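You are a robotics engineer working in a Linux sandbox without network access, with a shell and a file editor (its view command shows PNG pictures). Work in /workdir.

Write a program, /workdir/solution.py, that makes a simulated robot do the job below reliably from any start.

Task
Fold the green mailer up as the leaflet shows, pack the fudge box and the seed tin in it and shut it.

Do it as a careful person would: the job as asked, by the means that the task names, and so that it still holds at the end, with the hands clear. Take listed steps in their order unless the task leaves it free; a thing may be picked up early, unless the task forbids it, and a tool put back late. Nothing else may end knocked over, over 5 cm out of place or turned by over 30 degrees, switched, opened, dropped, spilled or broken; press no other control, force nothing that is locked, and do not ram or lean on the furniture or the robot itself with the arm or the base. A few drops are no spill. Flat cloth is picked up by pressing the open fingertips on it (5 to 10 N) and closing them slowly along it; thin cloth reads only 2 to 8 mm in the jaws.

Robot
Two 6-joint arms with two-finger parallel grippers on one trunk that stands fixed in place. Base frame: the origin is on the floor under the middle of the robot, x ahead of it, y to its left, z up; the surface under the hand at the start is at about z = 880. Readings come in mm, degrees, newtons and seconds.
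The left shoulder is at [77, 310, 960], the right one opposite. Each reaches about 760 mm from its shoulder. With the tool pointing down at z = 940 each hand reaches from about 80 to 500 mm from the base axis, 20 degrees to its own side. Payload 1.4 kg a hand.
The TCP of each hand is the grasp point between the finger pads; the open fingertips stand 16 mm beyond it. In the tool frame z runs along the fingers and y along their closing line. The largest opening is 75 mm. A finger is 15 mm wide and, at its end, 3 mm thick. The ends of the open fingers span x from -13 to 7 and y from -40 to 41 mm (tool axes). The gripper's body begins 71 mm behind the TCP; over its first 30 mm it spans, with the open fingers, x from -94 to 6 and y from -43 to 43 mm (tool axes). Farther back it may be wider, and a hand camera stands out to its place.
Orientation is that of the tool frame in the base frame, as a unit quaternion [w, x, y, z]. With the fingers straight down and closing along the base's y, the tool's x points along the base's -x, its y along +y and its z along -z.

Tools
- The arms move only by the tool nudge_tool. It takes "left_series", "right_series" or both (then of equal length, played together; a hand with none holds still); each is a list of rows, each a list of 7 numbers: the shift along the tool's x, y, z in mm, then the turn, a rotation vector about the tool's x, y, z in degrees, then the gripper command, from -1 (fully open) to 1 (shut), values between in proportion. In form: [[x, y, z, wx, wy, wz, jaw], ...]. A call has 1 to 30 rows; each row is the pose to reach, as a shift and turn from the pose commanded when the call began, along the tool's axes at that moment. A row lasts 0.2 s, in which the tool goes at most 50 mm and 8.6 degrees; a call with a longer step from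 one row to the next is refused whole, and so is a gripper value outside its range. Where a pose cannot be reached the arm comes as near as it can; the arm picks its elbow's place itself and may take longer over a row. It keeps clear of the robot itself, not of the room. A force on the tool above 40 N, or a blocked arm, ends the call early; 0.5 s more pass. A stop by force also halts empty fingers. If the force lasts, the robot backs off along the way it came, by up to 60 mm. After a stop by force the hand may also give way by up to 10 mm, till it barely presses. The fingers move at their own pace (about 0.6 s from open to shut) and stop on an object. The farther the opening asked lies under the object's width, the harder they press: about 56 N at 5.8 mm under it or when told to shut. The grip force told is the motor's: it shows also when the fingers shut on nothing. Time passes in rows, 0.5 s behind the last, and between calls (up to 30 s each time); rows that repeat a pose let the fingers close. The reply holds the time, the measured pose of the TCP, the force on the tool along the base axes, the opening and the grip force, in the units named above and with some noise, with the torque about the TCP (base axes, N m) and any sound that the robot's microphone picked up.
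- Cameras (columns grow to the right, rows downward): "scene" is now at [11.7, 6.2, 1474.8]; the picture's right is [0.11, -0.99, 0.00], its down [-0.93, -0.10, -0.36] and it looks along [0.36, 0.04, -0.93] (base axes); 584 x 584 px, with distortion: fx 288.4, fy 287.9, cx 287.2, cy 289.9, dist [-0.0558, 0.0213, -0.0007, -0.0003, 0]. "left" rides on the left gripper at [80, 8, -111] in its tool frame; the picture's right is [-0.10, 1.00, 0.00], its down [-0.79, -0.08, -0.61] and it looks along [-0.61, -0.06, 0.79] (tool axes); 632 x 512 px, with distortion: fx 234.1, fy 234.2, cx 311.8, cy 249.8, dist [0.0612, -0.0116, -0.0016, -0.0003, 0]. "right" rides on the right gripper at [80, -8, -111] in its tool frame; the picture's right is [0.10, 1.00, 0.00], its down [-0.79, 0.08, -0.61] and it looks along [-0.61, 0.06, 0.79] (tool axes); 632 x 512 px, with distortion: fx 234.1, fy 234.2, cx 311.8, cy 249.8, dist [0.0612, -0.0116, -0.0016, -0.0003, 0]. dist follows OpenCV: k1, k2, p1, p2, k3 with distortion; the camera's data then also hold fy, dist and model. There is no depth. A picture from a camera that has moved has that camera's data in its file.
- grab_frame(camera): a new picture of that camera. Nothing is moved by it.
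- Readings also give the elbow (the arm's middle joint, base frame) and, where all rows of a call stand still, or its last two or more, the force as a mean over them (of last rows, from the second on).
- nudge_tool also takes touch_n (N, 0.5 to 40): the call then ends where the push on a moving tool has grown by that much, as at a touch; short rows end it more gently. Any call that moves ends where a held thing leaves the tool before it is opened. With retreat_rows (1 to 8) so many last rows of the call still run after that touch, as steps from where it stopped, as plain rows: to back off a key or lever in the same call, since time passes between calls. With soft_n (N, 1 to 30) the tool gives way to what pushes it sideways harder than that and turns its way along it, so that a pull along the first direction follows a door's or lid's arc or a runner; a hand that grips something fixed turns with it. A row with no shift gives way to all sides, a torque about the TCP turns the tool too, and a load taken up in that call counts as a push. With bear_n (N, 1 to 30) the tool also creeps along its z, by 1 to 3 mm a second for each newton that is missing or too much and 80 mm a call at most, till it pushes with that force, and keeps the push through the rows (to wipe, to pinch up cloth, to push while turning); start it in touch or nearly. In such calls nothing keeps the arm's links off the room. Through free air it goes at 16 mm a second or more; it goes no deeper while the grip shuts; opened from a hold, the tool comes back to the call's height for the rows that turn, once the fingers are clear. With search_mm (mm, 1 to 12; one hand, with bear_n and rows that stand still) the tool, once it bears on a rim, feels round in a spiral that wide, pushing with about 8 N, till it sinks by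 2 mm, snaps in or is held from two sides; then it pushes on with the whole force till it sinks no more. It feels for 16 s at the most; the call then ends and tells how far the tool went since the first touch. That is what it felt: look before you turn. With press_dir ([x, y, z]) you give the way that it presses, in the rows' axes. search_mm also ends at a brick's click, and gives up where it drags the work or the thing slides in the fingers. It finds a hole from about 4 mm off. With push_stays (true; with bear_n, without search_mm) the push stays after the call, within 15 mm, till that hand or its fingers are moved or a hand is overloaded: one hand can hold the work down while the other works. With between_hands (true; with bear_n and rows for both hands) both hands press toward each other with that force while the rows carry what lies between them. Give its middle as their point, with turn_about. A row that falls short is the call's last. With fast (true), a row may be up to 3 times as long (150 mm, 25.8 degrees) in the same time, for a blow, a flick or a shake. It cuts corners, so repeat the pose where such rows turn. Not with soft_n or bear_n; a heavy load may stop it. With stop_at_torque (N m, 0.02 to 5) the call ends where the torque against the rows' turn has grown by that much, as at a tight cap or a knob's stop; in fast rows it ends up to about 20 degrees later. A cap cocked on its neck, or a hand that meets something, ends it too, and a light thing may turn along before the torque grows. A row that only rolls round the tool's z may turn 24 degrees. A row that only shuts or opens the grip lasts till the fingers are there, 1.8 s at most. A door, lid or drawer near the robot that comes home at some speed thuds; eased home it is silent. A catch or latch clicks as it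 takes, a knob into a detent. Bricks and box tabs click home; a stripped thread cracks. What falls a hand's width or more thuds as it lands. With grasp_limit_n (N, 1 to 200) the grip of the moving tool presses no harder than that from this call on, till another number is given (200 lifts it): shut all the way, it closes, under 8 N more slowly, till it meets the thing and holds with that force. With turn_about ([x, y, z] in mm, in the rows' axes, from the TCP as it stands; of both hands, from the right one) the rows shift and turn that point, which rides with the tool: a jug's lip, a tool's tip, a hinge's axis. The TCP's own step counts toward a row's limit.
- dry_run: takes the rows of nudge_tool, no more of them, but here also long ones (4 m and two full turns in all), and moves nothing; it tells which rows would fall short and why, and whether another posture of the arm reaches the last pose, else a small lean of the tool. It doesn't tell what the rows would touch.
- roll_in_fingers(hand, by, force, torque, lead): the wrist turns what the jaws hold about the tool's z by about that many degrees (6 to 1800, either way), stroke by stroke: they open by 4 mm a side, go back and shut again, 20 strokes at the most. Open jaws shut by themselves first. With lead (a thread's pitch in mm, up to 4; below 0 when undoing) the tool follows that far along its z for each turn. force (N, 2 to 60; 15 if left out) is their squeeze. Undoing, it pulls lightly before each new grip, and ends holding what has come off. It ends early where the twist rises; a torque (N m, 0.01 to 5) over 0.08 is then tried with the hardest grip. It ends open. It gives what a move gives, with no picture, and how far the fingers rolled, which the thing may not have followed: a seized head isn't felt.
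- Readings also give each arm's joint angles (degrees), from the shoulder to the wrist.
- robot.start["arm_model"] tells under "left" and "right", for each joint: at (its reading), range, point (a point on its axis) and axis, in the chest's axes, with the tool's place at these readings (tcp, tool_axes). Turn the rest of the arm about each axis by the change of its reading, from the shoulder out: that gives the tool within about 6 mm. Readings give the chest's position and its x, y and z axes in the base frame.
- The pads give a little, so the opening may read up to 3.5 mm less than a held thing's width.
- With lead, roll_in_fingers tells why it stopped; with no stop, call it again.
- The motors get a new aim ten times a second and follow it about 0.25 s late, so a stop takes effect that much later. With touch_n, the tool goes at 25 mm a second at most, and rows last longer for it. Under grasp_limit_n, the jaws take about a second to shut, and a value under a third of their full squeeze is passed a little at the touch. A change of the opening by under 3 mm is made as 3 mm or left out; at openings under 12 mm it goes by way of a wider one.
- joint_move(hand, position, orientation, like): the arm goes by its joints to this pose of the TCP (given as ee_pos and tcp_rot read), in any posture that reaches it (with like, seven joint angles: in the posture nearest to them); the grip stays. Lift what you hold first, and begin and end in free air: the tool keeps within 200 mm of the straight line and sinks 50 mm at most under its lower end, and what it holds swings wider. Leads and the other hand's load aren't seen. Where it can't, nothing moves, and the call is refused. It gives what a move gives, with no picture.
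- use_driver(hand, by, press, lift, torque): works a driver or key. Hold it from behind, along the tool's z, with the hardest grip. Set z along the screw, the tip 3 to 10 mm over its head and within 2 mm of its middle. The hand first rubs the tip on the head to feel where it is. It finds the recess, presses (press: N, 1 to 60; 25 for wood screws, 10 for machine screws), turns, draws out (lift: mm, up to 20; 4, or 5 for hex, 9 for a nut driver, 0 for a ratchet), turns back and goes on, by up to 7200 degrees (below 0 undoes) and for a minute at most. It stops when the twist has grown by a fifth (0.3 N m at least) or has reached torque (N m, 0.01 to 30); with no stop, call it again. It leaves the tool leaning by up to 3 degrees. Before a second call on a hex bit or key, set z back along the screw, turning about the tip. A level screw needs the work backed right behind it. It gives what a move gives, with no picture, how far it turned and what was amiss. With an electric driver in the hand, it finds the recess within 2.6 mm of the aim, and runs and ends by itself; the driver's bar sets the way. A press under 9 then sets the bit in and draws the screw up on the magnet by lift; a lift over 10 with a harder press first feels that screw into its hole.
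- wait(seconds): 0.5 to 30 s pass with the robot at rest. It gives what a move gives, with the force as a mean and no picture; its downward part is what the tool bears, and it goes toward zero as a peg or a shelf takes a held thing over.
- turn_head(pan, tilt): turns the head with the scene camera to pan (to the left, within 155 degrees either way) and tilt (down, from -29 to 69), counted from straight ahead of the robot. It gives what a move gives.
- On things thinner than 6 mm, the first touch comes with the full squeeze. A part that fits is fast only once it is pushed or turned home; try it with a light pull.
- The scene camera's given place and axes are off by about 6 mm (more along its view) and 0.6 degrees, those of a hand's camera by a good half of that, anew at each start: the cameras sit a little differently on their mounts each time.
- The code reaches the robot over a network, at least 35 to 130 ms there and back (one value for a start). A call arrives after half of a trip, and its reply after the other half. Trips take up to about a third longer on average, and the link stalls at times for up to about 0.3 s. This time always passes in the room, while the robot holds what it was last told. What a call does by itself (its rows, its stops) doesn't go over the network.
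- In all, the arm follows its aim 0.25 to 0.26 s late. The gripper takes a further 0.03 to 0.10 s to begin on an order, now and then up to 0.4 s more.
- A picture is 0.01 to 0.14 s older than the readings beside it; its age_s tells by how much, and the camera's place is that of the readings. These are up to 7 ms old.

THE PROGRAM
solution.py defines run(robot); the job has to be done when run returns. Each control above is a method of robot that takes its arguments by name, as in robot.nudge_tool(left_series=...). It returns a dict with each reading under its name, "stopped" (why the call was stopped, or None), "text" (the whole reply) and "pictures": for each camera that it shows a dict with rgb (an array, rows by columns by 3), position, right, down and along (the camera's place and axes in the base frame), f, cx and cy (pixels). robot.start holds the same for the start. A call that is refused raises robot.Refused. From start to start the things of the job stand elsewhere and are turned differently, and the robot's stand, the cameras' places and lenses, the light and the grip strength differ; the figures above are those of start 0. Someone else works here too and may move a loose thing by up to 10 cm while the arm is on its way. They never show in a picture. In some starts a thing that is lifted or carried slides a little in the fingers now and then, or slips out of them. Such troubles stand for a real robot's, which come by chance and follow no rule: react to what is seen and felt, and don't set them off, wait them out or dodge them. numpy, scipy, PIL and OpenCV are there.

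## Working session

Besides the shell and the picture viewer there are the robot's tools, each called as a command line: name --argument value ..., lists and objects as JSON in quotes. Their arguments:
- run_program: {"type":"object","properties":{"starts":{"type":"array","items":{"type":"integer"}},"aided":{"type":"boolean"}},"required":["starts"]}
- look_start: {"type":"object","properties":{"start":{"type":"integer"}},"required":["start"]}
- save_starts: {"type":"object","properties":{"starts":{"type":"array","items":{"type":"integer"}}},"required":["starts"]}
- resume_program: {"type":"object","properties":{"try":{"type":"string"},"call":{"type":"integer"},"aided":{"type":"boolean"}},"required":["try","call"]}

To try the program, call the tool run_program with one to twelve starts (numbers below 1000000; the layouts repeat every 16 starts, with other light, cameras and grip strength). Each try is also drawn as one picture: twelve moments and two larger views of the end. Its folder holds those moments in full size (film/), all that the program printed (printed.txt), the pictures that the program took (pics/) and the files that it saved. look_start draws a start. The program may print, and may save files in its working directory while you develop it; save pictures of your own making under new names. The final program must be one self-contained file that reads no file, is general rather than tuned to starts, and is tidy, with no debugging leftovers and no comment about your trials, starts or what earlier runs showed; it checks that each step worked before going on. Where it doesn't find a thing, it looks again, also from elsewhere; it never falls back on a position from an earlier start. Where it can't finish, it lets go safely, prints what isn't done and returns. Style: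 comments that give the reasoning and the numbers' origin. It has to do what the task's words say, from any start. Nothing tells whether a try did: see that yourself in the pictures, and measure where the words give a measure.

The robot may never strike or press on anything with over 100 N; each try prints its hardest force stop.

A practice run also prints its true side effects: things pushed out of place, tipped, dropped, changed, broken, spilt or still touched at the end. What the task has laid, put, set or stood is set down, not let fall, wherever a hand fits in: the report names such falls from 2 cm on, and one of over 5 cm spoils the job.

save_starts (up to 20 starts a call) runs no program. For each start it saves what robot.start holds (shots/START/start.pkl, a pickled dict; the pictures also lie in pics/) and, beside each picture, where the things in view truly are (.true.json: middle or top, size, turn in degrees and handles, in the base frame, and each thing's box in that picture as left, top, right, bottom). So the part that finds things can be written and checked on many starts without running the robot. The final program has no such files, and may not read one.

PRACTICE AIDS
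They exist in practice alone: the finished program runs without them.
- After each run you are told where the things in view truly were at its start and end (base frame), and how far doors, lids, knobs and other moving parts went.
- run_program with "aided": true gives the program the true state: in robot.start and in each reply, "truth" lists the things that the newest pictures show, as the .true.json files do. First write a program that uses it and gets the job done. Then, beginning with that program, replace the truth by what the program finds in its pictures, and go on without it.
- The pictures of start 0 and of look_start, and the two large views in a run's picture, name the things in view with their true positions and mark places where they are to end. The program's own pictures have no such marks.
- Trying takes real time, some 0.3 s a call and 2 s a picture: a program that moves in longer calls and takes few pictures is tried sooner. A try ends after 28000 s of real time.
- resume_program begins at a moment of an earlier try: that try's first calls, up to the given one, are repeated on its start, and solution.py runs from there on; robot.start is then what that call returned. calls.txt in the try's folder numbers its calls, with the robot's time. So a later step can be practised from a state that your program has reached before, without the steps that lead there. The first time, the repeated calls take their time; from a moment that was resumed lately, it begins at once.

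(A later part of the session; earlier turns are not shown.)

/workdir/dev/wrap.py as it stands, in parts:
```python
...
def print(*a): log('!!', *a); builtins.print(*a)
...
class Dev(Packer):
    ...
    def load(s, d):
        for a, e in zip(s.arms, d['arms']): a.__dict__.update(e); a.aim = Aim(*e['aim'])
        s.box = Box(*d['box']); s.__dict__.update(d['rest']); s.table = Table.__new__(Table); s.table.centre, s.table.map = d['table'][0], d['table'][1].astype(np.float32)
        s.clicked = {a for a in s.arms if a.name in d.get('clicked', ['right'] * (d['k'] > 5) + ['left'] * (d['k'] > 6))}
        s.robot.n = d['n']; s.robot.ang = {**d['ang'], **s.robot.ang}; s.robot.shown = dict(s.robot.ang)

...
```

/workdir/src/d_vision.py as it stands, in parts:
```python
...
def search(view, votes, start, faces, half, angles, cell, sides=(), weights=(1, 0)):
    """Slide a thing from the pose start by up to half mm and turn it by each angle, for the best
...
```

```bash
cd /workdir; dev/L 077_start52 5 5 200 | head -60; grep -h 'look .* moved' runs/07[5-8]_*/log.txt -H | sed -E 's/runs\///; s/\/log.txt://' | python3 -c "
import sys,re
for l in sys.stdin:
    m=re.search(r'moved\[([^\]]*)\]',l)
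    v=[float(x) for x in m[1].split()]
    if (v[0]**2+v[1]**2)**.5>22: print(l.strip()[:170])
"
```

```text
== 5 lock the right side from call 143 t=213
   look 147 approach moved[-0.7  0.2 -0.1] err[-1.   1.5 -0.4] LFE=87/93
[148 220] pinch:1027<hold_front l[-62 -68 30] d[0 0 0] F[1 -1 3] w2.2/56 M[382 131 741]-89 FR=88
[149 220] hold_front:1114<lock_right_side l[-62 -69 30] d[0 1 0] F[0 1 8] w2.2/56
   look 153 approach moved[ 1.2 -0.7  0.2] err[ 1.2  1.8 -0.2] LFE=88/93
[154 225] raise_side:1356<lock_right_side l[-71 -72 38] d[1 0 0] F[0 3 0] w2.2/56 r[264 -21 31] d[1 1 -1] F[1 -1 2] w0.0/43 M[382 133 762]-89/11 LOW=10 FR=78
[155 226] raise_side:1358<lock_right_side r[221 -22 31] d[1 2 -1] F[2 -2 3] w0.0/43
[156 228] raise_side:1365<lock_right_side l[-65 -74 29] d[1 2 2] F[0 -2 5] w2.2/56 r[96 -22 115] d[1 2 -2] F[3 -4 1] w0.0/43 M[383 133 741]-88 LOW=1 RFE=90 ROW=90 RWT=8 RBE=91 RIW=7
[157 229] raise_side:1367<lock_right_side l[-64 -67 30] d[1 1 1] F[-3 -3 6] w2.2/56 r[92 -19 84] d[3 -1 -6] F[1 0 4] w62.9 FR=88 RFE=92 RWT=26 RBE=95 RIW=17
[158 231] release:879<lock_right_side l[-92 -70 87] d[0 1 2] F[2 2 -3] w38.1
   look 162 approach moved[-4.7 -0.2  0.6] err[-1.5  0.7 -0.6] RBE=89/95 ROW=89/90 RWT=27/26 RIW=18/16
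[163 238] pinch:1027<lock_right_side l[-111 48 61] d[0 1 -1] F[0 1 2] w1.9/56 M[383 134 741]-88 LW=11 RFE=90
[164 240] lock_right_side:1423 l[-111 23 46] d[1 2 2] F[1 0 7] w1.9/56 M[383 134 742]-88 RBE=90
   look 167 lock_right_side moved[0.1 1.  0.3] err[-0.4  1.6 -0.3] BA=86/87
[168 245] roll_over:1379<lock_right_side r[83 -21 47] d[0 1 -1] F[0 0 2] w62.9 M[383 134 741]-88 BA=87 RWT=84
[169 246] roll_over:1381<lock_right_side r[87 -19 19] d[4 -1 -4] F[5 -3 5] w39.2 M[383 135 741]-89 RWT=99 RIW=48
[170 247] roll_over:1385<lock_right_side r[92 -18 13] d[7 -2 -3] F[2 -3 2] w30.3 M[383 136 741]-89 RIW=60
[171 249] roll_over:1386<lock_right_side r[100 -18 13] d[2 -2 -3] F[-3 3 5] w8.5/40 M[383 138 741]-89 FR=86 RWT=70 RIW=110
[172 251] roll_over:1393<lock_right_side r[101 -18 11] d[4 -2 -2] F[-3 2 18] w8.5/40 M[383 138 742]-89
[173 252] roll_over:1395<lock_right_side r[104 -21 23] d[1 1 2] F[-1 0 -2] w29.6
[174 253] roll_over:1385<lock_right_side r[98 -20 10] d[2 0 0] F[4 -3 1] w29.6
[175 254] roll_over:1386<lock_right_side r[100 -19 10] d[3 -1 0] F[-5 2 1] w8.5/56 M[383 139 741]-89 RWT=68 RIW=112
[176 258] roll_over:1393<lock_right_side r[102 -20 8] d[3 0 1] F[-3 2 14] w8.9/33 M[384 138 742]-88 RWT=71 RIW=110
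[177 259] roll_over:1395<lock_right_side r[104 -21 24] d[1 1 1] F[-1 0 -1] w29.6
[178 260] roll_over:1385<lock_right_side r[99 -20 11] d[2 0 -1] F[5 -4 1] w29.6
[179 262] roll_over:1386<lock_right_side r[100 -19 11] d[4 -1 -1] F[-5 4 1] w8.5/56 M[383 138 741]-88 RWT=68 RIW=112
[180 265] roll_over:1393<lock_right_side r[102 -19 7] d[3 -1 2] F[-2 2 10] w9.2/10 M[384 137 741]-88 RWT=78 RIW=102
[181 267] roll_over:1395<lock_right_side r[104 -21 23] d[1 1 2] F[0 0 -2] w30.3 M[384 137 742]-88
[182 268] roll_over:1385<lock_right_side r[100 -21 11] d[2 1 -1] F[3 -2 1] w30.3
[183 269] roll_over:1386<lock_right_side r[102 -20 9] d[3 0 1] F[-5 3 0] w8.5/56 M[383 137 741]-88
[184 272] roll_over:1393<lock_right_side r[103 -21 8] d[2 1 1] F[2 -3 12] w8.9/21 M[384 137 741]-88
!! lock the right side: the tabs do not click
[185 274] roll_over:1395<lock_right_side r[104 -21 22] d[1 1 3] F[-1 0 -2] w30.0 M[384 137 742]-88 RIW=100
[186 275]  l[-112 25 47] d[2 0 0] F[1 0 1] w1.9/56 r[104 -21 22] d[1 1 3] F[-1 -1 -2] w30.0 M[386 136 742]-88/1
[187 277] release:879 l[-116 -9 101] d[0 -1 1] F[0 4 -1] w38.1 M[386 136 741]-88
[188 279] release:879 r[104 -39 85] d[1 1 2] F[3 -1 -2] w37.7
   look 193 stand_back moved[-2.   3.1  0.3] err[-0.5  1.6  0. ] FR=86/86 BA=85/86 RFE=86/90 RBE=83/90 RWT=85/79 RIW=101/100
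   look 197 approach moved[ 0.3 -0.7 -0.2] err[-0.2  0.9 -0.2] LFE=87/93 RBE=83/90 RWT=84/79
[198 295] pinch:1027<hold_front l[-62 -68 30] d[0 0 0] F[-1 -2 2] w2.2/56 M[385 136 742]-87 BA=84 FR=88
[199 296] hold_front:1114<lock_right_side l[-63 -68 30] d[1 0 0] F[1 0 11] w2.2/56
   look 203 approach moved[-0.5  0.3  0.9] err[-0.7  2.2 -0.3] RBE=83/90 RWT=85/79
[204 300] raise_side:1352<lock_right_side r[125 -22 65] d[0 2 -1] F[1 -2 2] w74.7
[205 301] raise_side:1367<lock_right_side l[-63 -67 30] d[1 0 1] F[0 -3 2] w2.2/56 r[93 -22 77] d[3 2 1] F[0 0 -3] w62.9
[206 303] release:879<lock_right_side l[-92 -69 88] d[1 1 1] F[1 0 -2] w38.1 M[385 136 741]-87
   look 210 approach moved[ 0.2 -0.8  0. ] err[-0.5  1.4 -0.3] RBE=84/90 ROW=90/90 RWT=85/79
[211 310] pinch:1027<lock_right_side l[-114 28 50] d[1 1 0] F[-1 -2 1] w1.9/56 M[390 135 742]-86 LBE=79
[212 311] lock_right_side:1423 l[-113 24 46] d[0 2 1] F[0 -1 8] w1.9/56
   look 215 lock_right_side moved[1.6 5.  1.4] err[-0.1  1.4  0.1] BA=88/84
[216 314] roll_over:1379<lock_right_side r[84 -22 44] d[-1 2 1] F[2 -4 1] w62.9
[217 316] roll_over:1381<lock_right_side r[90 -20 17] d[2 0 -2] F[4 -4 2] w38.9 M[390 137 742]-87
[218 317] roll_over:1385<lock_right_side r[97 -20 11] d[2 0 -1] F[3 -4 1] w30.0 M[389 138 742]-87
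[219 318] roll_over:1386<lock_right_side r[100 -20 10] d[2 0 0] F[-4 3 0] w8.5/56 M[389 139 741]-87 RWT=80
   >> heard: click, click
[220 321] roll_over:1393<lock_right_side r[102 -20 5] d[3 0 4] F[1 -2 7] w9.2/5
[221 322] roll_over:1395<lock_right_side r[104 -21 23] d[1 1 2] F[-2 0 -2] w30.3 M[389 139 742]-87
[222 324] release:879<lock_right_side r[104 -39 85] d[1 1 2] F[0 0 -1] w38.5
[223 326] release:879<lock_right_side l[-122 -9 102] d[0 -1 -1] F[1 4 0] w34.8 M[390 140 741]-87
   look 228 stand_back moved[-4.7  1.4 -1.5] err[ 0.1  2.5 -0.4] FR=88/88 BA=88/88 RFE=86/90 RBE=84/90 RWT=85/80 RIW=101/100
076_start33   look 339 step moved[-72.4 -22.6  -0.8] err[-1.9  0.8  0.6] LI=35/32 FL=66/66 LFE=81/90 LBE=82/90 LWT=86/70 RBE=83/90 7s
076_start39   look 107 step moved[ 16.  -67.7  17.8] err[ 0.4 -4.1  0.3] TILT=19/0 BA=18/19 LI=1/0 LW=10/13 10s
076_start39   look 129 step moved[ 15.8 -62.5  19.2] err[-0.4 -6.7  0.1] TILT=21/0 FR=89/84 BA=22/22 LI=-0/0 LFE=-0/-10 LW=12/13 10s
076_start39   look 151 step moved[  9.5 -60.   17.9] err[-0.4 -7.4  0.3] TILT=23/0 BA=23/24 LI=-0/0 LFE=-0/-10 LW=11/13 8s
076_start40   look 346 step moved[-25.3 -16.6  -0.5] err[ 0.4 -0.3  0.1] LI=30/30 FL=61/60 LFE=80/90 LBE=81/90 LIW=107/98 RBE=83/90 RIW=103/97 7s
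076_start40   look 365 step moved[ 2.5 33.2  1.7] err[ 0.4 -0.4 -0.1] LI=53/52 FL=48/48 LFE=82/90 LBE=81/90 LIW=105/98 RBE=84/90 7s
076_start44   look 327 step moved[-132.7  -35.5   -1.3] err[1.6 2.6 0.1] LI=32/28 FL=57/61 LFE=78/90 LBE=80/90 LWT=87/81 LIW=107/98 RFE=84/90 RBE=83/90 8s
076_start45   look 304 step moved[-65.5  -6.1 -23.6] err[-0.5  0.6  0.3] LI=27/23 FL=2/3 LBE=84/90 RBE=83/90 RW=104/103 6s
076_start46   look 89 step moved[ -6.1  73.9 -14.6] err[-0.8 -1.9 -0. ] TILT=0/0 FR=2/1 BA=7/6 LFE=0/-0 RFE=1/-0 13s
076_start46   look 125 step moved[  0.2  64.3 -12.1] err[-0.6 -2.1 -0.1] TILT=0/0 FR=6/5 BA=7/6 LFE=0/-0 RFE=1/-0 9s
076_start46   look 163 step moved[ 0.1 23.8 -6. ] err[-1.2 -1.2  0.1] TILT=4/0 FR=36/36 BA=8/6 LFE=-1/-1 RFE=0/-0 7s
077_start49   look 250 pack moved[-71.5  94.8 -10.3] err[ 1.  65.5  1. ] LFE=79/90 LBE=79/90 LW=-5/0 RFE=83/90 RBE=80/90 ROW=82/90 8s
077_start49   look 261 stand_back moved[ 57.  109.   -9.1] err[-2.2 66.5 -0.1] FR=85/91 LI=2/-3 LFE=80/90 LBE=79/90 LW=-5/0 RFE=83/90 RBE=79/90 9s
077_start49   look 270 stand_back moved[  0.9 -28.  -21.2] err[ -1.4  38.5 -21.3] FR=84/91 LFE=80/90 LBE=79/90 LW=-5/0 RFE=84/90 RBE=81/90 8s
077_start56   look 109 approach moved[125.   84.3 -24.2] err[-34.3 -32.7  32.8] FR=86/115 RFE=-20/-9 10s
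077_start56   look 118 stand_back moved[154.7 -24.8  -8.6] err[ 59.1 -78.4  43.3] 7s
077_start56   look 122 approach moved[ 30.1 116.4 -38.8] err[ 1.2 27.   4.4] 6s
077_start56   look 126 approach moved[-40.5  -2.3  -3.5] err[-13.1   7.2  -2. ] LI=-8/-1 ROW=5/-2 7s
077_start56   look 139 approach moved[132.1 111.4 -29.4] err[-59.2  -8.5  27.6] FR=84/118 BA=31/26 LI=-13/-1 LFE=-13/-20 LBE=8/2 ROW=6/0 8s
077_start56   look 148 stand_back moved[122.2   7.1 -22.9] err[ 13.8 -79.7  28.7] LI=-15/-1 LFE=-13/-20 LBE=8/1 ROW=6/-0 8s
077_start56   look 152 approach moved[ 31.2  88.5 -23. ] err[-4.8 12.3  1.7] LI=-19/-1 LFE=-13/-20 LBE=8/1 ROW=6/-0 6s
077_start56   look 181 stand_back moved[-28.1  17.2 -23.8] err[-1.2 -0.4 -0.3] FR=92/74 LI=-22/-1 LFE=-7/-20 LBE=7/1 ROW=6/-2 7s
078_start68   look 167 approach moved[-62.5   1.9 -11. ] err[2.4 3.2 0.1] ROW=71/68 RWT=7/12 RIW=6/3 9s
078_start68   look 198 approach moved[-11.1 107.2  21. ] err[  4.2 106.    0.8] BA=109/65 LI=1/-9 RBE=73/82 ROW=67/51 RWT=34/21 RIW=6/64 RW=1/39 6s
078_start68   look 202 approach moved[ 7.3 62.2 17.9] err[ 4.7 95.7 -0.3] FR=55/74 BA=112/67 LI=2/-9 LW=17/12 RBE=73/82 ROW=69/51 RWT=34/21 RIW=6/64 RW=1/39 7s
078_start68   look 210 stand_back moved[ 21.3  12.2 -20.4] err[ 21.5  86.2 -26.6] FR=55/74 BA=113/69 LI=3/-7 RBE=73/82 ROW=67/51 RWT=33/21 RIW=5/64 RW=0/39 7s
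078_start68   look 222 approach moved[ -0.9  50.7 -24. ] err[  13.6   25.4 -116. ] FR=57/73 BA=114/63 LI=4/-8 LOW=-4/1 RBE=74/81 ROW=62/45 RWT=33/20 RIW=5/64 RW=0/38 7s
078_start68   look 226 approach moved[-43.6 -62.7  26.8] err[-23.6  92.2 -89.2] FR=56/73 BA=112/63 LI=2/-8 RBE=72/81 ROW=73/45 RWT=34/20 RIW=5/62 RW=0/38 7s
```

```bash
cd /workdir; grep -n -A8 '^\[162 ' runs/078_start68/log.txt | cut -c1-220; sed -n 160,168p runs/078_start68/calls.txt | cut -c1-250; ls runs/078_start68 runs/078_start68/film; cat runs/078_start68/printed.txt | head
```

```text
128:[162 245] raise_side:1405<lock_right_side l[-65 -70 30] d[0 0 1] F[-2 -4 6] w2.2/56 r[93 -18 82] d[2 -2 -4] F[2 -2 3] w63.0 M[391 133 741]-87 FR=88 RFE=99 RWT=24 RBE=95 RIW=14
129-[163 247] release:909<lock_right_side l[-93 -73 87] d[0 2 2] F[1 0 -3] w38.2 M[392 134 741]-88
130-[164 250] travel:894<approach l[-114 41 115] d[-1 1 0] F[-1 -1 1] w35.3 M[391 191 742]-98 FR=73 RFE=93 ROW=71 RWT=12 RBE=82 RIW=3
131-   look 167 approach moved[-62.5   1.9 -11. ] err[2.4 3.2 0.1] ROW=71/68 RWT=7/12 RIW=6/3 9s
132-[168 254] travel:894<approach l[-111 38 114] d[-1 2 2] F[1 -7 -1] w35.3 M[393 199 741]-99 ROW=67
133-   look 171 approach moved[-6.2  0.6 -0.7] err[ 0.4  3.4 -0.6] 8s
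134-[172 258] pinch:1064<lock_right_side l[-108 47 59] d[-1 1 2] F[-1 -3 0] w2.2/56 M[393 199 742]-100
135-[173 260] lock_right_side:1461<counted l[-109 22 44] d[0 3 4] F[0 -3 7] w2.2/56 M[392 199 742]-99 RBE=86
136-   look 176 lock_right_side moved[-1.1 -0.7 -0. ] err[-0.9  3.7 -0.6] BA=86/86 FL=4/-1 10s
160 241.8 s nudge_tool
161 243.8 s nudge_tool
162 245.0 s nudge_tool
163 246.9 s nudge_tool
164 250.4 s nudge_tool
165 250.4 s grab_frame
166 250.5 s grab_frame
167 250.6 s grab_frame
168 253.8 s nudge_tool
runs/078_start68:
calls.txt
film
film.png
log.txt
looks.pkl
pics
printed.txt
solution.py
state.pkl

runs/078_start68/film:
00_0s.png
01_35s.png
02_61s.png
03_99s.png
04_114s.png
05_144s.png
06_172s.png
07_222s.png
08_250s.png
09_299s.png
10_324s.png
11_343s.png
lock the right side: the tabs do not click
lock the right side: the right hand cannot reach
lock the right side: there is no free way for the left hand
```

```bash
cd /workdir; cat src/c_mailer.py; cat dev/pm.py
```

```text
# ------------------------------------------------------------------------------------ mailer

CARD = 2.9  # thickness


class Panel:
    """One stiff piece of the blank: the crease that joins it to its parent, and its outline."""

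    def __init__(self, parent, hinge, axis, outline):
        self.parent, self.hinge, self.axis = parent, np.array([*hinge, CARD / 2]), axis
        corners = np.array(outline, np.float32)
        if cv2.contourArea(corners, oriented=True) < 0:
            corners = corners[::-1].copy()
        rim, along = [], []
        for a, b in zip(corners, np.roll(corners, -1, axis=0)):
            length = np.linalg.norm(b - a)
            count = int(length / 6) + 1
            rim += [a + (b - a) * (k + 0.5) / count for k in range(count)]
            along += [(b - a) / length] * count
        (u0, v0), (u1, v1) = corners.min(0), corners.max(0)
        grid = [p for p in product(np.arange(u0 + 4, u1, 9), np.arange(v0 + 4, v1, 9))
                if cv2.pointPolygonTest(corners, (float(p[0]), float(p[1])), False) > 0]
        self.corners, self.rim, self.cloud = (
            np.insert(np.array(p, float), 2, CARD / 2, axis=1) for p in (corners, rim, rim + grid))
        self.along = np.insert(np.array(along, float), 2, 0, axis=1)


def die_cut():
    """The panels as they lie flat, measured in hand-camera pictures. Parents come first."""
    def whole(half):
        return half + [(-u, v) for u, v in half[::-1]]

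    notch = [(4, -120.8), (9, -124.8), (11, -131)]
    panels = {
        # While the back wall is bent but little, the lid outweighs the base and tips it up.
        'base': Panel(None, (0, 66.5), -U, whole([(108.4, -66.5), (108.4, 66.5)])),
        'front': Panel('base', (0, -66.5), -U, whole(notch + [(105, -131), (105, -66.5)])),
        'back': Panel('base', (0, 66.5), U, whole([(105, 66.5), (105, 131.5)])),
        'lid': Panel('back', (0, 131.5), U, whole([(97.3, 131.5), (97.3, 261.5)])),
        'flap': Panel('lid', (0, 261.5), U,
                      whole([(91.7, 261.5), (91.7, 301), (86, 315), (71, 322)]))}
    for side, sign in (('left', -1), ('right', 1)):
        for name, parent, outline in (
                ('front ear', 'front',
                 [(105, -129.3), (143, -126.3), (167, -112.7), (167, -69.7), (105, -69.7)]),
                ('back ear', 'back',
                 [(105, 69.7), (167, 69.7), (167, 113), (143, 126.7), (105, 129.6)]),
                ('outer wall', 'base',
                 [(108.4, -67.6), (173.4, -67.6), (173.4, 67.6), (108.4, 67.6)]),
                ('wall top', side + ' outer wall',
                 [(173.4, -63.3), (180, -63.3), (180, 63.3), (173.4, 63.3)]),
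                ('inner wall', side + ' wall top',
                 [(180, -63), (243.2, -60.4), (243.2, 60.4), (180, 63)]),
                ('wing', 'lid', [(97.3, 135.3), (112, 139.7), (125.2, 149.7), (136, 162.5),
                                 (152.5, 189.5), (152.5, 236.7), (97.3, 255.6)])):
            panels[f'{side} {name}'] = Panel(parent, (sign * outline[0][0], 0), -sign * V,
                                             [(sign * u, v) for u, v in outline])
    return panels


PANELS = die_cut()
SIDE = ('outer wall', 'wall top', 'inner wall')


def folded(name, folds):
    """The motion that takes a panel from the flat blank to where these fold angles put it."""
    if name is None:
        return np.eye(4)
    panel = PANELS[name]
    return folded(panel.parent, folds) @ about(panel.hinge, panel.axis, folds.get(name, 0))


class Box(NamedTuple):
    """The mailer's pose on the table and the angle of each crease (0: flat)."""
    pose: np.ndarray
    folds: dict

    def frames(self):
        frames = {None: self.pose}
        for name, panel in PANELS.items():
            frames[name] = frames[panel.parent] @ about(panel.hinge, panel.axis,
                                                        self.folds.get(name, 0))
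        return [frames[name] for name in PANELS]

    def cloud(self):
        return np.vstack([apply(F, p.cloud) for F, p in zip(self.frames(), PANELS.values())])

    def bent(self, folds):
        return Box(self.pose, {**self.folds, **folds})

    def slid(self, du, dv, angle):
        return Box(self.pose @ level(du, dv, 0, angle), self.folds)

    def aim(self, arm, tip, axes, gap=0, force=(0, 0, 0)):
        """An aim from the point between the fingertips, the tool's axes and a force in the box
        frame. They are written for the right hand and mirrored for the left one."""
        mirror = np.array([-arm.side, 1, 1])
        axes = mirror[:, None] * axes * [1, -arm.side, 1]
        return Aim(self.pose @ pose(axes, mirror * tip - TIP * axes[:, 2]), gap,
                   self.pose[:3, :3] @ (mirror * force))


import sys,glob
from PIL import Image
fs=[f'/workdir/runs/{a.split(":")[0]}/pics/{n}.png' for a in sys.argv[1:] for n in a.split(':')[1].split(',')]
W,H=520,430; n=min(len(fs),3); im=Image.new('RGB',(W*n,H*((len(fs)+n-1)//n)))
for k,f in enumerate(fs): im.paste(Image.open(f).resize((W,H)),(W*(k%n),H*(k//n)))
im.save('/tmp/v.png')
```

```bash
cd /workdir; for d in runs/07[4-8]_*; do [ -f $d/log.txt ] && grep -v 'travel:' $d/log.txt | awk -v n=$(basename $d) '/^== 5/{on=1} /^== 6/{on=0} on && /release.*lock_right_side l/ && !done {a=prev; b=$0; getline c; print n, substr(a, index(a," r[")), "|", substr(c, index(c,"moved"),26); done=1} {prev=$0}'; done | cut -c1-190
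```

```text
076_start32  r[91 -19 83] d[4 -1 -5] F[1 -2 2] w62.8 M[386 137 741]-89 FR=88 RFE=93 RWT=25 RIW=20 RBE=95 | moved[-2.4 -0.8  0.6] err[
076_start33  r[92 -15 83] d[4 -5 -5] F[4 -1 6] w62.9 FR=89 RWT=26 RBE=95 RIW=20 | moved[-3.6  1.1  1.2] err[
076_start34  r[91 -19 86] d[5 -1 -8] F[2 -2 3] w62.6 M[388 135 742]-88 FR=88 RBE=95 RWT=26 RIW=19 | moved[-1.8 -2.5  0.8] err[
076_start35  r[90 -19 86] d[6 -1 -8] F[1 -1 3] w63.3 M[387 137 742]-88 FR=89 RWT=26 RBE=95 RIW=18 | moved[-3.1 -1.8  0.6] err[
076_start37  r[89 -18 86] d[7 -2 -8] F[2 0 5] w63.0 M[380 136 741]-88 FR=89 RFE=90 RBE=95 RIW=22 RWT=25 | moved[-1.1 -0.2  0.5] err[
076_start38  r[91 -19 86] d[4 -1 -8] F[2 -1 5] w62.6 M[389 135 741]-88 RIW=19 RWT=27 RBE=95 RFE=90 FR=88 | moved[-1.4 -0.2  0.4] err[
076_start40  r[90 -18 86] d[5 -2 -8] F[3 -3 5] w63.0 M[391 174 741]-89 FR=88 RFE=91 RWT=26 RBE=95 RIW=20 | moved[-0.7  1.3  1. ] err[
076_start44  r[91 -18 84] d[5 -2 -6] F[1 0 5] w63.0 RIW=18 RWT=26 FR=89 RBE=95 | moved[-4.2 -0.1  1. ] err[
076_start45  r[91 -18 85] d[4 -2 -7] F[2 0 5] w63.0 M[386 155 742]-89 FR=89 RWT=27 RIW=18 RBE=95 | moved[-2.8 -2.2  1. ] err[
077_start48  r[95 -20 79] d[0 0 -1] F[4 0 4] w63.1 M[388 133 741]-89 FR=88 RFE=101 RWT=26 RIW=24 | moved[-9.6  3.7 -0. ] err[
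077_start49  r[90 -18 86] d[5 -2 -8] F[2 -1 4] w62.8 FR=89 RBE=95 RIW=18 RWT=27 | moved[-3.6  0.4  1. ] err[
077_start50  r[91 -19 84] d[5 -1 -6] F[1 1 5] w63.0 M[389 134 742]-88 FR=89 RBE=95 RWT=27 RIW=18 | moved[-3.8 -0.   1.2] err[
077_start51  r[91 -18 85] d[5 -2 -7] F[1 0 4] w63.2 M[388 132 741]-88 FR=88 RWT=26 RIW=20 RBE=95 | moved[-2.1  1.4  0.6] err[
077_start52  r[92 -19 84] d[3 -1 -6] F[1 0 4] w62.9 FR=88 RFE=92 RWT=26 RBE=95 RIW=17 | moved[-4.7 -0.2  0.6] err[
077_start53  r[90 -19 86] d[6 -1 -8] F[0 0 5] w63.2 M[384 134 742]-88 FR=89 RBE=95 RWT=27 RIW=18 | moved[-3.9 -1.5  0.7] err[
077_start54  r[91 -19 84] d[4 -1 -6] F[3 -3 3] w62.9 M[385 134 741]-88 FR=88 RWT=26 RIW=19 RBE=95 | moved[-4.   1.4  1.1] err[
077_start55  r[91 -19 84] d[5 -1 -6] F[2 -1 6] w62.7 M[383 135 741]-88 FR=89 RBE=95 RIW=20 RWT=26 | moved[-1.8  1.7  0.8] err[
077_start61  r[91 -18 85] d[5 -2 -7] F[2 -2 5] w63.1 M[389 155 741]-86 FR=88 RWT=26 RIW=19 RBE=95 | moved[-2.   2.4  0.6] err[
077_start62  r[91 -19 85] d[4 -1 -7] F[1 0 5] w63.3 M[383 135 741]-87 FR=89 RFE=91 RWT=26 RBE=95 RIW=19 | moved[-3.9 -0.5  1. ] err[
078_start58  r[91 -19 85] d[4 -1 -7] F[2 -1 3] w63.2 M[385 155 741]-86 FR=88 RWT=26 RBE=95 RIW=17 | moved[-3.4  1.   1.1] err[
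078_start59  r[92 -18 84] d[4 -2 -6] F[2 -2 4] w63.0 M[387 132 741]-88 FR=89 RFE=90 RWT=27 RBE=95 RIW=17 | moved[-2.4  2.5  0.9] err[
078_start63  r[90 -19 85] d[5 -1 -7] F[2 0 4] w63.3 M[384 133 741]-88 FR=89 RFE=90 RBE=95 RIW=18 RWT=27 | moved[-2.9 -0.6  1. ] err[
078_start64  r[90 -17 85] d[5 -3 -7] F[2 -3 5] w63.3 M[385 135 742]-88 FR=89 RFE=90 RWT=26 RIW=21 | moved[-2.6 -3.7  1.1] err[
078_start65  r[91 -18 85] d[4 -2 -7] F[2 0 5] w62.6 FR=88 RWT=27 RBE=95 RIW=18 | moved[-4.1  1.   0.8] err[
078_start67  r[92 -18 86] d[3 -2 -8] F[1 -1 4] w63.0 M[383 135 742]-89 FR=89 RBE=95 RFE=96 RWT=27 RIW=17 | moved[-2.5 -3.   1.2] err[
078_start68  r[93 -18 82] d[2 -2 -4] F[2 -2 3] w63.0 M[391 133 741]-87 FR=88 RFE=99 RWT=24 RBE=95 RIW=14 | moved[-62.5   1.9 -11. ] e
078_start71  r[95 -21 80] d[1 1 -2] F[2 0 5] w63.2 M[390 146 741]-87 FR=88 RFE=97 RWT=25 RBE=95 RIW=23 | moved[-6.1  1.   0.5] err[
078_start72  r[91 -18 86] d[5 -2 -8] F[1 1 4] w62.9 FR=89 RBE=94 RWT=25 RIW=16 | moved[-1.7  0.3  0.9] err[
078_start76  r[91 -19 86] d[4 -1 -8] F[1 0 4] w62.9 M[382 137 742]-87 FR=89 RWT=26 RIW=15 RBE=95 | moved[-4.6 -0.9  1. ] err[
078_start77  r[91 -19 85] d[5 -1 -7] F[0 0 5] w63.2 M[383 148 742]-87 FR=89 RWT=27 RIW=16 RBE=95 | moved[-3.8  0.2  1.3] err[
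078_start78  r[92 -19 84] d[4 -1 -6] F[3 1 5] w63.1 M[383 137 741]-87 FR=89 RWT=26 RBE=95 RIW=16 | moved[-7.  -1.7  1. ] err[
```

```bash
cd /workdir; for d in runs/07[6-8]_*; do [ -f $d/log.txt ] && awk -v n=$(basename $d) '/^== /{k=$2} (k==7) && /pack|set_down/ && /^\[/ && !/slide_tray|best_grip/ {match($0,/ w[0-9.\/]+/); s=s substr($0,RSTART,RLENGTH)} (k==7)&&/left the tool/{s=s " LOST"} END{if(s) print n, s}' $d/log.txt; done | cut -c1-200
```

```text
076_start32  w74.5 w74.5 w48.8 w48.8 w48.8 w48.8 w62.8 w62.8
076_start33  w74.5 w74.5 w49.0 w49.0 w49.0 w49.0 w62.9 w62.9
076_start34  w74.5 w74.5 w49.1 w49.1 w49.1 w49.1 w63.2 w63.2
076_start35  w74.7 w74.7 w48.8 w48.8 w48.8 w48.8 w62.5 w62.5
076_start37  w74.5 w74.5 w49.0 w49.0 w49.0 w49.0 w63.0 w63.0
076_start38  w74.6 w74.6 w48.7 w48.7 w48.7 w48.7 w62.9 w62.9
076_start40  w74.5 w74.5 w49.0 w49.0 w49.0 w49.0 w62.8 w62.8
076_start44  w74.5 w74.5 w48.8 w48.8 w48.8 w48.8 w62.8 w62.8
076_start45  w74.6 w74.6 w48.8 w48.8 w48.8 w48.8 w63.0 w63.0
077_start48  w75.0 w75.0 w75.0 w74.6 w74.6 w49.0/8 w49.0/8 w49.1/9 w49.1/8 w63.1 w63.1
077_start49  w74.9 w74.9 w74.9 w74.5 w74.5 w49.1/8 w49.1/8 w48.8/7 w48.8/6 w49.1/7
077_start50  w75.0 w74.9 w75.0 w74.5 w74.5 w48.6/9 w48.6/10 w48.6/10 w48.6/10 w62.6 w62.6
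077_start51  w75.0 w75.0 w75.0 w74.5 w74.5 w49.0/8 w49.0/8 w49.0/9 w49.0/9 w63.0 w63.0
077_start52  w74.7 w74.7 w75.1 w74.7 w74.7 w48.8/7 w48.8/7 w48.8/8 w48.8/7 w62.9 w62.9
077_start53  w75.0 w75.0 w75.0 w74.6 w74.6 w49.1/10 w49.0/9 w49.0/10 w49.0/9 w62.9 w62.9
077_start54  w74.9 w75.0 w75.0 w74.6 w74.6 w49.0/7 w49.0/7 w49.0/7 w49.0/7 w63.0 w63.0
077_start55  w74.8 w75.0 w75.0 w74.6 w74.6 w74.6 w0.0 w75.0 w75.0 w75.0 w0.0 w75.0 w75.0 w75.0 w0.0 w75.0 w75.0 w75.0 w0.0
077_start61  w75.0 w75.0 w75.0 w74.7 w74.7 w49.2/6 w49.2/6 w30.2 LOST w75.0 w0.8 w74.9 w74.9 w49.0/6 w49.0/6 w49.0/6 w49.0/6 w63.1 w63.1
077_start62  w74.9 w74.9 w74.9 w74.5 w74.5 w49.0/7 w49.0/7 w49.0/7 w49.0/7 w63.0 w63.0
078_start58  w74.5 w74.5 w74.5 w48.8/10 w48.8/10 w48.8/9 w48.8/10 w62.8 w62.8
078_start59  w74.5 w74.5 w74.5 w49.0/8 w49.0/7 w49.0/8 w49.0/8 w62.8 w62.8
078_start63  w74.4 w74.4 w74.4 w48.9/8 w48.9/8 w48.9/8 w48.9/8 w63.0 w63.0
078_start64  w74.7 w74.7 w74.7 w48.9/8 w48.9/8 w48.9/8 w48.9/8 w63.0 w63.0
078_start65  w74.5 w74.5 w74.5 w49.0/7 w47.9 w0.0/40 LOST w75.1 w0.0/39 w75.1 w75.1 w75.1 w48.6/10 w48.6/11 w17.3 LOST w75.1 w0.0/13 w75.1 w75.1 w75.1 w75.1 w49.0/5 w49.6 w20.1 LOST w75.1 w0.0/7
078_start67  w74.5 w74.5 w74.5 w48.9/8 w48.9/8 w48.9/8 w48.9/8 w62.8 w63.0
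078_start71  w74.5 w74.5 w74.5 w49.0/8 w49.0/8 w49.0/8 w49.0/8 w63.2 w63.2 w75.1
078_start72  w74.6 w74.6 w74.6 w49.0/7 w49.0/7 w49.0/7 w49.0/6 w63.0 w63.0
078_start76  w74.6 w74.6 w74.6 w49.0/7 w49.0/7 w49.0/7 w49.0/7 w63.0 w63.0
078_start77  w74.5 w74.5 w74.5 w48.7/9 w48.7/9 w48.7/10 w48.7/9 w62.8 w62.8
078_start78  w74.6 w74.6 w74.6 w48.8/10 w48.8/10 w48.8/9 w48.8/10 w62.9 w62.9
```

```bash
cd /workdir; sed -n '/^== 7/,/^== 8/p' runs/078_start65/log.txt | grep -v look | cut -c1-260 | sed -n 8,20p; python3 - <<'E'
import pickle
L=pickle.load(open('/workdir/runs/078_start65/looks.pkl','rb'))
for l in L[-5:]: print(l['n'], l['things'])
E
```

```text
[235 349] travel:894<watch r[201 5 173] d[0 -1 2] F[1 3 -1] w74.5
[239 354] travel:894<pack r[259 57 91] d[1 -1 0] F[0 3 0] w74.5
[241 355] travel:894<pack r[279 68 59] d[0 0 -1] F[-1 -1 2] w74.5
[242 357] pack:1587<counted r[279 68 15] d[0 -1 -2] F[0 -1 1] w74.5
[243 360] pack:1589<counted r[279 69 14] d[0 -1 -1] F[1 0 2] w49.0/7
[244 361] pack:1593<counted r[279 68 45] d[0 0 3] F[0 0 -3] w47.9
[245 364] travel:894<pack r[274 64 53] d[0 0 0] F[1 -2 0] w0.0/40
   >> stopped in row 1 (right hand): the held thing left the tool; the commanded pose is now the measured one
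[246 369] travel:894<pack l[-159 -42 204] d[1 0 0] F[-1 -1 1] w75.1 r[-33 5 108] d[-1 1 -1] F[8 -5 0] w0.0/40
!! pack the fudge box: the fudge box is not in the hand
[247 370] travel:898<pack r[-34 7 108] d[0 -1 -1] F[6 -5 0] w0.0/39
[248 371]  l[-159 -42 204] d[1 0 0] F[0 0 1] w75.1 r[-34 7 108] d[0 -1 -1] F[4 -4 0] w0.0/39
[249 372] release:909 l[-174 -47 266] d[1 0 1] F[1 0 -3] w75.1
230 {'fudge box': {'name': 'fudge box', 'centre': [481.0, -165.0, 759.0], 'size': [105.0, 50.0, 20.0], 'yaw': -50.0, 'tilt': 0, 'foot_top_z': [749.0, 769.0]}, 'seed tin': {'name': 'seed tin', 'centre': [401.0, -225.0, 758.0], 'size': [80.0, 52.0, 19.0], 'yaw': -57.0, 'tilt': 0, 'foot_top_z': [749.0, 768.0]}}
238 {'fudge box': {'name': 'fudge box', 'centre': [481.0, -165.0, 759.0], 'size': [105.0, 50.0, 20.0], 'yaw': -50.0, 'tilt': 0, 'foot_top_z': [749.0, 769.0]}, 'seed tin': {'name': 'seed tin', 'centre': [401.0, -225.0, 758.0], 'size': [80.0, 52.0, 19.0], 'yaw': -57.0, 'tilt': 0, 'foot_top_z': [749.0, 768.0]}}
256 {'fudge box': {'name': 'fudge box', 'centre': [480.0, -165.0, 759.0], 'size': [105.0, 50.0, 20.0], 'yaw': -50.0, 'tilt': 0, 'foot_top_z': [749.0, 769.0]}, 'seed tin': {'name': 'seed tin', 'centre': [401.0, -225.0, 758.0], 'size': [80.0, 52.0, 19.0], 'yaw': -57.0, 'tilt': 0, 'foot_top_z': [749.0, 768.0]}}
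275 {'fudge box': {'name': 'fudge box', 'centre': [429.0, -119.0, 759.0], 'size': [105.0, 50.0, 20.0], 'yaw': -35.0, 'tilt': 0, 'foot_top_z': [749.0, 769.0]}, 'seed tin': {'name': 'seed tin', 'centre': [401.0, -225.0, 758.0], 'size': [80.0, 52.0, 19.0], 'yaw': -57.0, 'tilt': 0, 'foot_top_z': [749.0, 768.0]}}
296 {'fudge box': {'name': 'fudge box', 'centre': [437.0, -86.0, 757.0], 'size': [105.0, 50.0, 20.0], 'yaw': -53.0, 'tilt': 7, 'foot_top_z': [740.0, 773.0]}, 'seed tin': {'name': 'seed tin', 'centre': [401.0, -225.0, 758.0], 'size': [80.0, 52.0, 19.0], 'yaw': -57.0, 'tilt': 0, 'foot_top_z': [749.0, 768.0]}}
```

```bash
cd /workdir; for d in runs/07[7-8]_*; do [ -f $d/log.txt ] && awk -v n=$(basename $d) '/^== /{k=$2} k==0 && /raise_front/ && /FR=/ {for(i=1;i<=NF;i++) if($i ~ /^FR=/){v=substr($i,4)+0; if(v>mx){mx=v; line=$0}; last=v}} END{sub(/.*raise_front:[0-9]+/,"",line); print n, substr(n,10)%16, mx, last, line}' $d/log.txt; done | cut -c1-170; sed -n '/^== 0/,/^== 1/p' runs/078_start64/log.txt | tail -14 | cut -c1-200
```

```text
077_start48 0 152 86 <counted r[88 -6 35] d[-3 -4 1] F[0 -4 11] w21.4 FR=152 LFE=-47 RFE=-47
077_start49 1 156 89 <counted r[88 -5 31] d[-4 -4 1] F[2 -4 10] w21.8 FR=156 LFE=-60 RFE=-60
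077_start50 2 152 87 <counted r[41 -16 26] d[-1 8 3] F[0 -8 14] w21.9 LFE=-45 FR=152 RFE=-45
077_start51 3 154 88 <counted r[42 -6 33] d[-3 -3 -1] F[-1 -2 10] w21.5 FR=154 LFE=-56 RFE=-56
077_start52 4 147 84 <counted r[43 -19 28] d[-4 10 3] F[3 -9 16] w22.9/7 LFE=-28 FR=147 RFE=-28
077_start53 5 155 88 <counted r[85 -8 30] d[-1 -1 0] F[1 -3 10] w21.8 FR=155 RFE=-58 LFE=-58
077_start54 6 152 87 <counted l[-42 -8 31] d[2 0 -3] F[-1 -7 16] w21.6 RFE=-43 FR=152 LFE=-43
077_start55 7 154 88 <counted r[89 -5 32] d[-4 -4 0] F[2 -5 10] w22.2 LFE=-55 FR=154 RFE=-55
077_start56 8 151 86 <counted l[-41 -8 34] d[1 -2 -1] F[-2 -5 11] w21.6 FR=151 LFE=-43 RFE=-43
077_start60 12   
077_start61 13 151 87 <counted r[82 -7 33] d[2 -2 -1] F[1 -5 10] w22.0 FR=151 RFE=-43 LFE=-43
077_start62 14 156 89 <counted r[42 -5 31] d[-3 -4 0] F[-1 -1 8] w22.0 FR=156 LFE=-62 RFE=-62
078_start58 10 152 88 <counted l[-41 -5 32] d[1 -3 -3] F[-2 -6 18] w21.4 FR=152 RFE=-47 LFE=-45
078_start59 11 151 87 <counted l[-86 -5 33] d[1 -4 -4] F[-2 -8 21] w21.6 FR=151 RFE=-41 LFE=-38
078_start63 15 153 87 <counted r[84 -7 33] d[0 -2 -2] F[1 -6 11] w21.9 FR=153 LFE=-50 RFE=-50
078_start64 0 154 88 <counted r[85 -7 33] d[-1 -1 -1] F[1 -4 11] w22.2 FR=154 LFE=-55 RFE=-55
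078_start65 1 155 89 <counted r[91 -6 29] d[-7 -3 2] F[4 -5 14] w22.1 FR=155 RFE=-56 LFE=-57
078_start67 3 155 88 <counted r[42 -5 32] d[-3 -3 0] F[1 -2 10] w21.4 FR=155 LFE=-58 RFE=-58
078_start68 4 127 73 <counted r[46 -26 31] d[-6 15 5] F[4 -9 17] w24.8/18 FR=127
078_start71 7 152 86 <counted r[88 -3 34] d[-3 -5 -2] F[2 -4 12] w21.4 FR=152 LFE=-46 RFE=-46
078_start72 8 153 88 <counted l[-40 -8 31] d[1 -1 -2] F[-2 -9 19] w21.4 FR=153 RFE=-49 LFE=-44
078_start76 12 138 79 <counted r[45 -21 29] d[-5 11 4] F[3 -10 17] w24.3/14 LFE=-7 FR=138 RFE=-7
078_start77 13 155 88 <counted r[43 -4 30] d[-4 -5 2] F[3 -6 10] w21.6 FR=155 RFE=-57 LFE=-57
078_start78 14 153 87 <counted r[37 -6 33] d[3 -3 -3] F[0 -5 10] w21.6 FR=153 LFE=-51 RFE=-51
[47 72] raise_front:1281<counted l[32 61 6] d[5 3 4] F[-3 2 24] w45.0
[48 74] raise_front:1282<counted l[29 56 3] d[8 8 6] F[-4 3 27] w45.0 M[353 92 741]-75 FR=10 BA=7
[49 76] raise_front:1286<counted r[87 -73 46] d[-4 -11 0] F[0 -6 -3] w67.5/2 M[355 91 741]-74 FR=44
[50 79] raise_front:1288<counted l[30 61 2] d[7 4 5] F[-1 0 26] w45.6 r[87 -13 44] d[-3 -3 -1] F[1 -5 11] w22.2 FR=140 BA=4 LFE=-8 RFE=-8
[51 80] raise_front:1294<counted r[86 -11 41] d[-2 -2 -2] F[1 -6 12] w22.2 FR=144 LFE=-18 RFE=-18
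[52 81] raise_front:1294<counted r[86 -9 37] d[-1 -1 -2] F[3 -7 16] w22.2 FR=148 LFE=-28 RFE=-28
[53 82] raise_front:1294<counted r[85 -8 34] d[-1 -1 -3] F[3 -7 15] w22.2 FR=152 LFE=-45 RFE=-45
[54 85] raise_front:1295<counted r[85 -7 33] d[-1 -1 -1] F[1 -4 11] w22.2 FR=154 LFE=-55 RFE=-55
[55 87] raise_front:1296<counted r[86 -74 98] d[-1 0 1] F[1 1 -3] w22.2 FR=88 RFE=-27
[56 88] raise_front:1298<counted l[35 64 55] d[3 0 1] F[2 1 -2] w45.6 M[354 93 749]-75/6 BA=6
[57 90] travel:894<watch l[-165 -16 204] d[2 -2 -1] F[0 3 1] w74.7 LFE=-27
[58 92] travel:894<watch r[202 -20 174] d[-1 -1 0] F[-1 -3 -1] w75.0
   look 61 stand_back moved[-0.4  1.8  1. ] err[-0.6  0.4  0.5] TILT=6/0 FR=88/88 BA=7/6 LFE=-28/-27 RFE=-26/-27 10s
== 1 lift the lid from call 61 t=92
```

```bash
cd /workdir; cat dev/how.py; cat src/a_geometry.py | sed -n 1,113p
```

```text
import sys; A=sys.argv[1:]; sys.argv=sys.argv[:1]
exec(open('fake.py').read().split("LIMIT = 8")[0]); LIMIT=-99
class Stop(Exception): pass
for st in range(16):
    if st==9: continue
    OUT=['']; p=Fake(Robot(st)); m=things(st)['green mailer']; p.box=Box(level(*m['centre'][:2],740,m['yaw']),{})
    ch=p.choose
    def choose(options,stances,*a):
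        how=ch(options,stances,*(a or (-50,)))
        if len(how)==5:
            S=stances(how); o=f'{st} {how[0].name} {how[1:]} room {[round(p.ease(s)) for s in S]}'
            h=p.other(how[0]); aim=S[3][h]; (c,),r=h.balls(h.solve(aim.pose)[0],0); c=apply(inv(p.box.pose),c)
            print(o); raise Stop
        return how
    p.choose=choose
    try:
        for a in p.arms: p.park(a)
        p.raise_front()
    except Stop: pass
"""Fold the green roll-end mailer, pack the fudge box and the seed tin in it, and shut it.

The order is the leaflet's: front and back wall up, the four ears in, each side rolled over its
ears until the tabs click, the goods in, wings and tuck flap in, lid down.

The flat blank, whose shape is known, first serves to calibrate the arms and cameras. From then
on its outline is fitted in the pictures before every step (where does it lie?) and after it (did
the fold take?). Creases keep only about 55 % of a bend, so most are folded well past their goal.

Units are mm, degrees and N. A pose is a 4 x 4 matrix. The box frame has its origin on the table
under the middle of the base, u to the right, v toward the lid and z up.
"""
import re
from contextlib import suppress
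from itertools import product
from typing import NamedTuple

import cv2
import numpy as np
from scipy.ndimage import binary_opening, gaussian_filter, map_coordinates
from scipy.optimize import least_squares
from scipy.spatial import cKDTree
from scipy.spatial.transform import Rotation


class Trouble(Exception):
    """A step cannot be done, or did not work although it was repeated."""


# ---------------------------------------------------------------------------------- geometry

U, V, Z = np.eye(3)


def sind(angle):
    return np.sin(np.radians(angle))


def cosd(angle):
    return np.cos(np.radians(angle))


def pose(rotation, position):
    T = np.eye(4)
    T[:3, :3], T[:3, 3] = rotation, position
    return T


def shift(vector):
    return pose(np.eye(3), vector)


def turn(axis, angle):
    """Rotation matrix about a unit axis."""
    x, y, z = axis
    K = np.array([[0, -z, y], [z, 0, -x], [-y, x, 0]])
    return np.eye(3) + sind(angle) * K + (1 - cosd(angle)) * K @ K


def about(point, axis, angle):
    """The motion that turns about the line through a point."""
    R = turn(axis, angle)
    return pose(R, point - R @ point)


def inv(T):
    return pose(T[:3, :3].T, -T[:3, :3].T @ T[:3, 3])


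def apply(T, points):
    return np.asarray(points, float) @ T[:3, :3].T + T[:3, 3]


def to_six(T):
    """A pose as shift and rotation vector, the form of a row of nudge_tool."""
    return np.concatenate([T[:3, 3], Rotation.from_matrix(T[:3, :3]).as_rotvec(degrees=True)])


def from_six(six):
    return pose(Rotation.from_rotvec(six[3:], degrees=True).as_matrix(), six[:3])


def apart(A, B):
    """Distance and angle between two poses."""
    return np.linalg.norm(to_six(inv(A) @ B).reshape(2, 3), axis=1)


def between(A, B, share):
    return A @ from_six(share * to_six(inv(A) @ B))


def level(x, y, z, yaw):
    return pose(turn(Z, yaw), [x, y, z])


def yaw_of(T):
    return np.degrees(np.arctan2(T[1, 0], T[0, 0]))


def leaning(inward, backward, azimuth):
    """Axes of the right tool in the box frame. The fingers point down, tilted toward the box's
    middle and toward the lid. The camera rides inward (azimuth 0), in front (-90) or outward."""
    across = np.cross(-Z, [-sind(inward) / cosd(inward), sind(backward) / cosd(backward), -1])
    slope = np.linalg.norm(across)
    tilt = turn(across / (slope + 1e-12), np.degrees(np.arctan(slope)))
    return tilt @ turn(Z, -azimuth) @ turn(V, 180)


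def to_block(points, low, high):
    """Distance of points from a block that is square to the axes."""
    return np.linalg.norm(np.maximum(np.maximum(low - points, points - high), 0), axis=-1)
```

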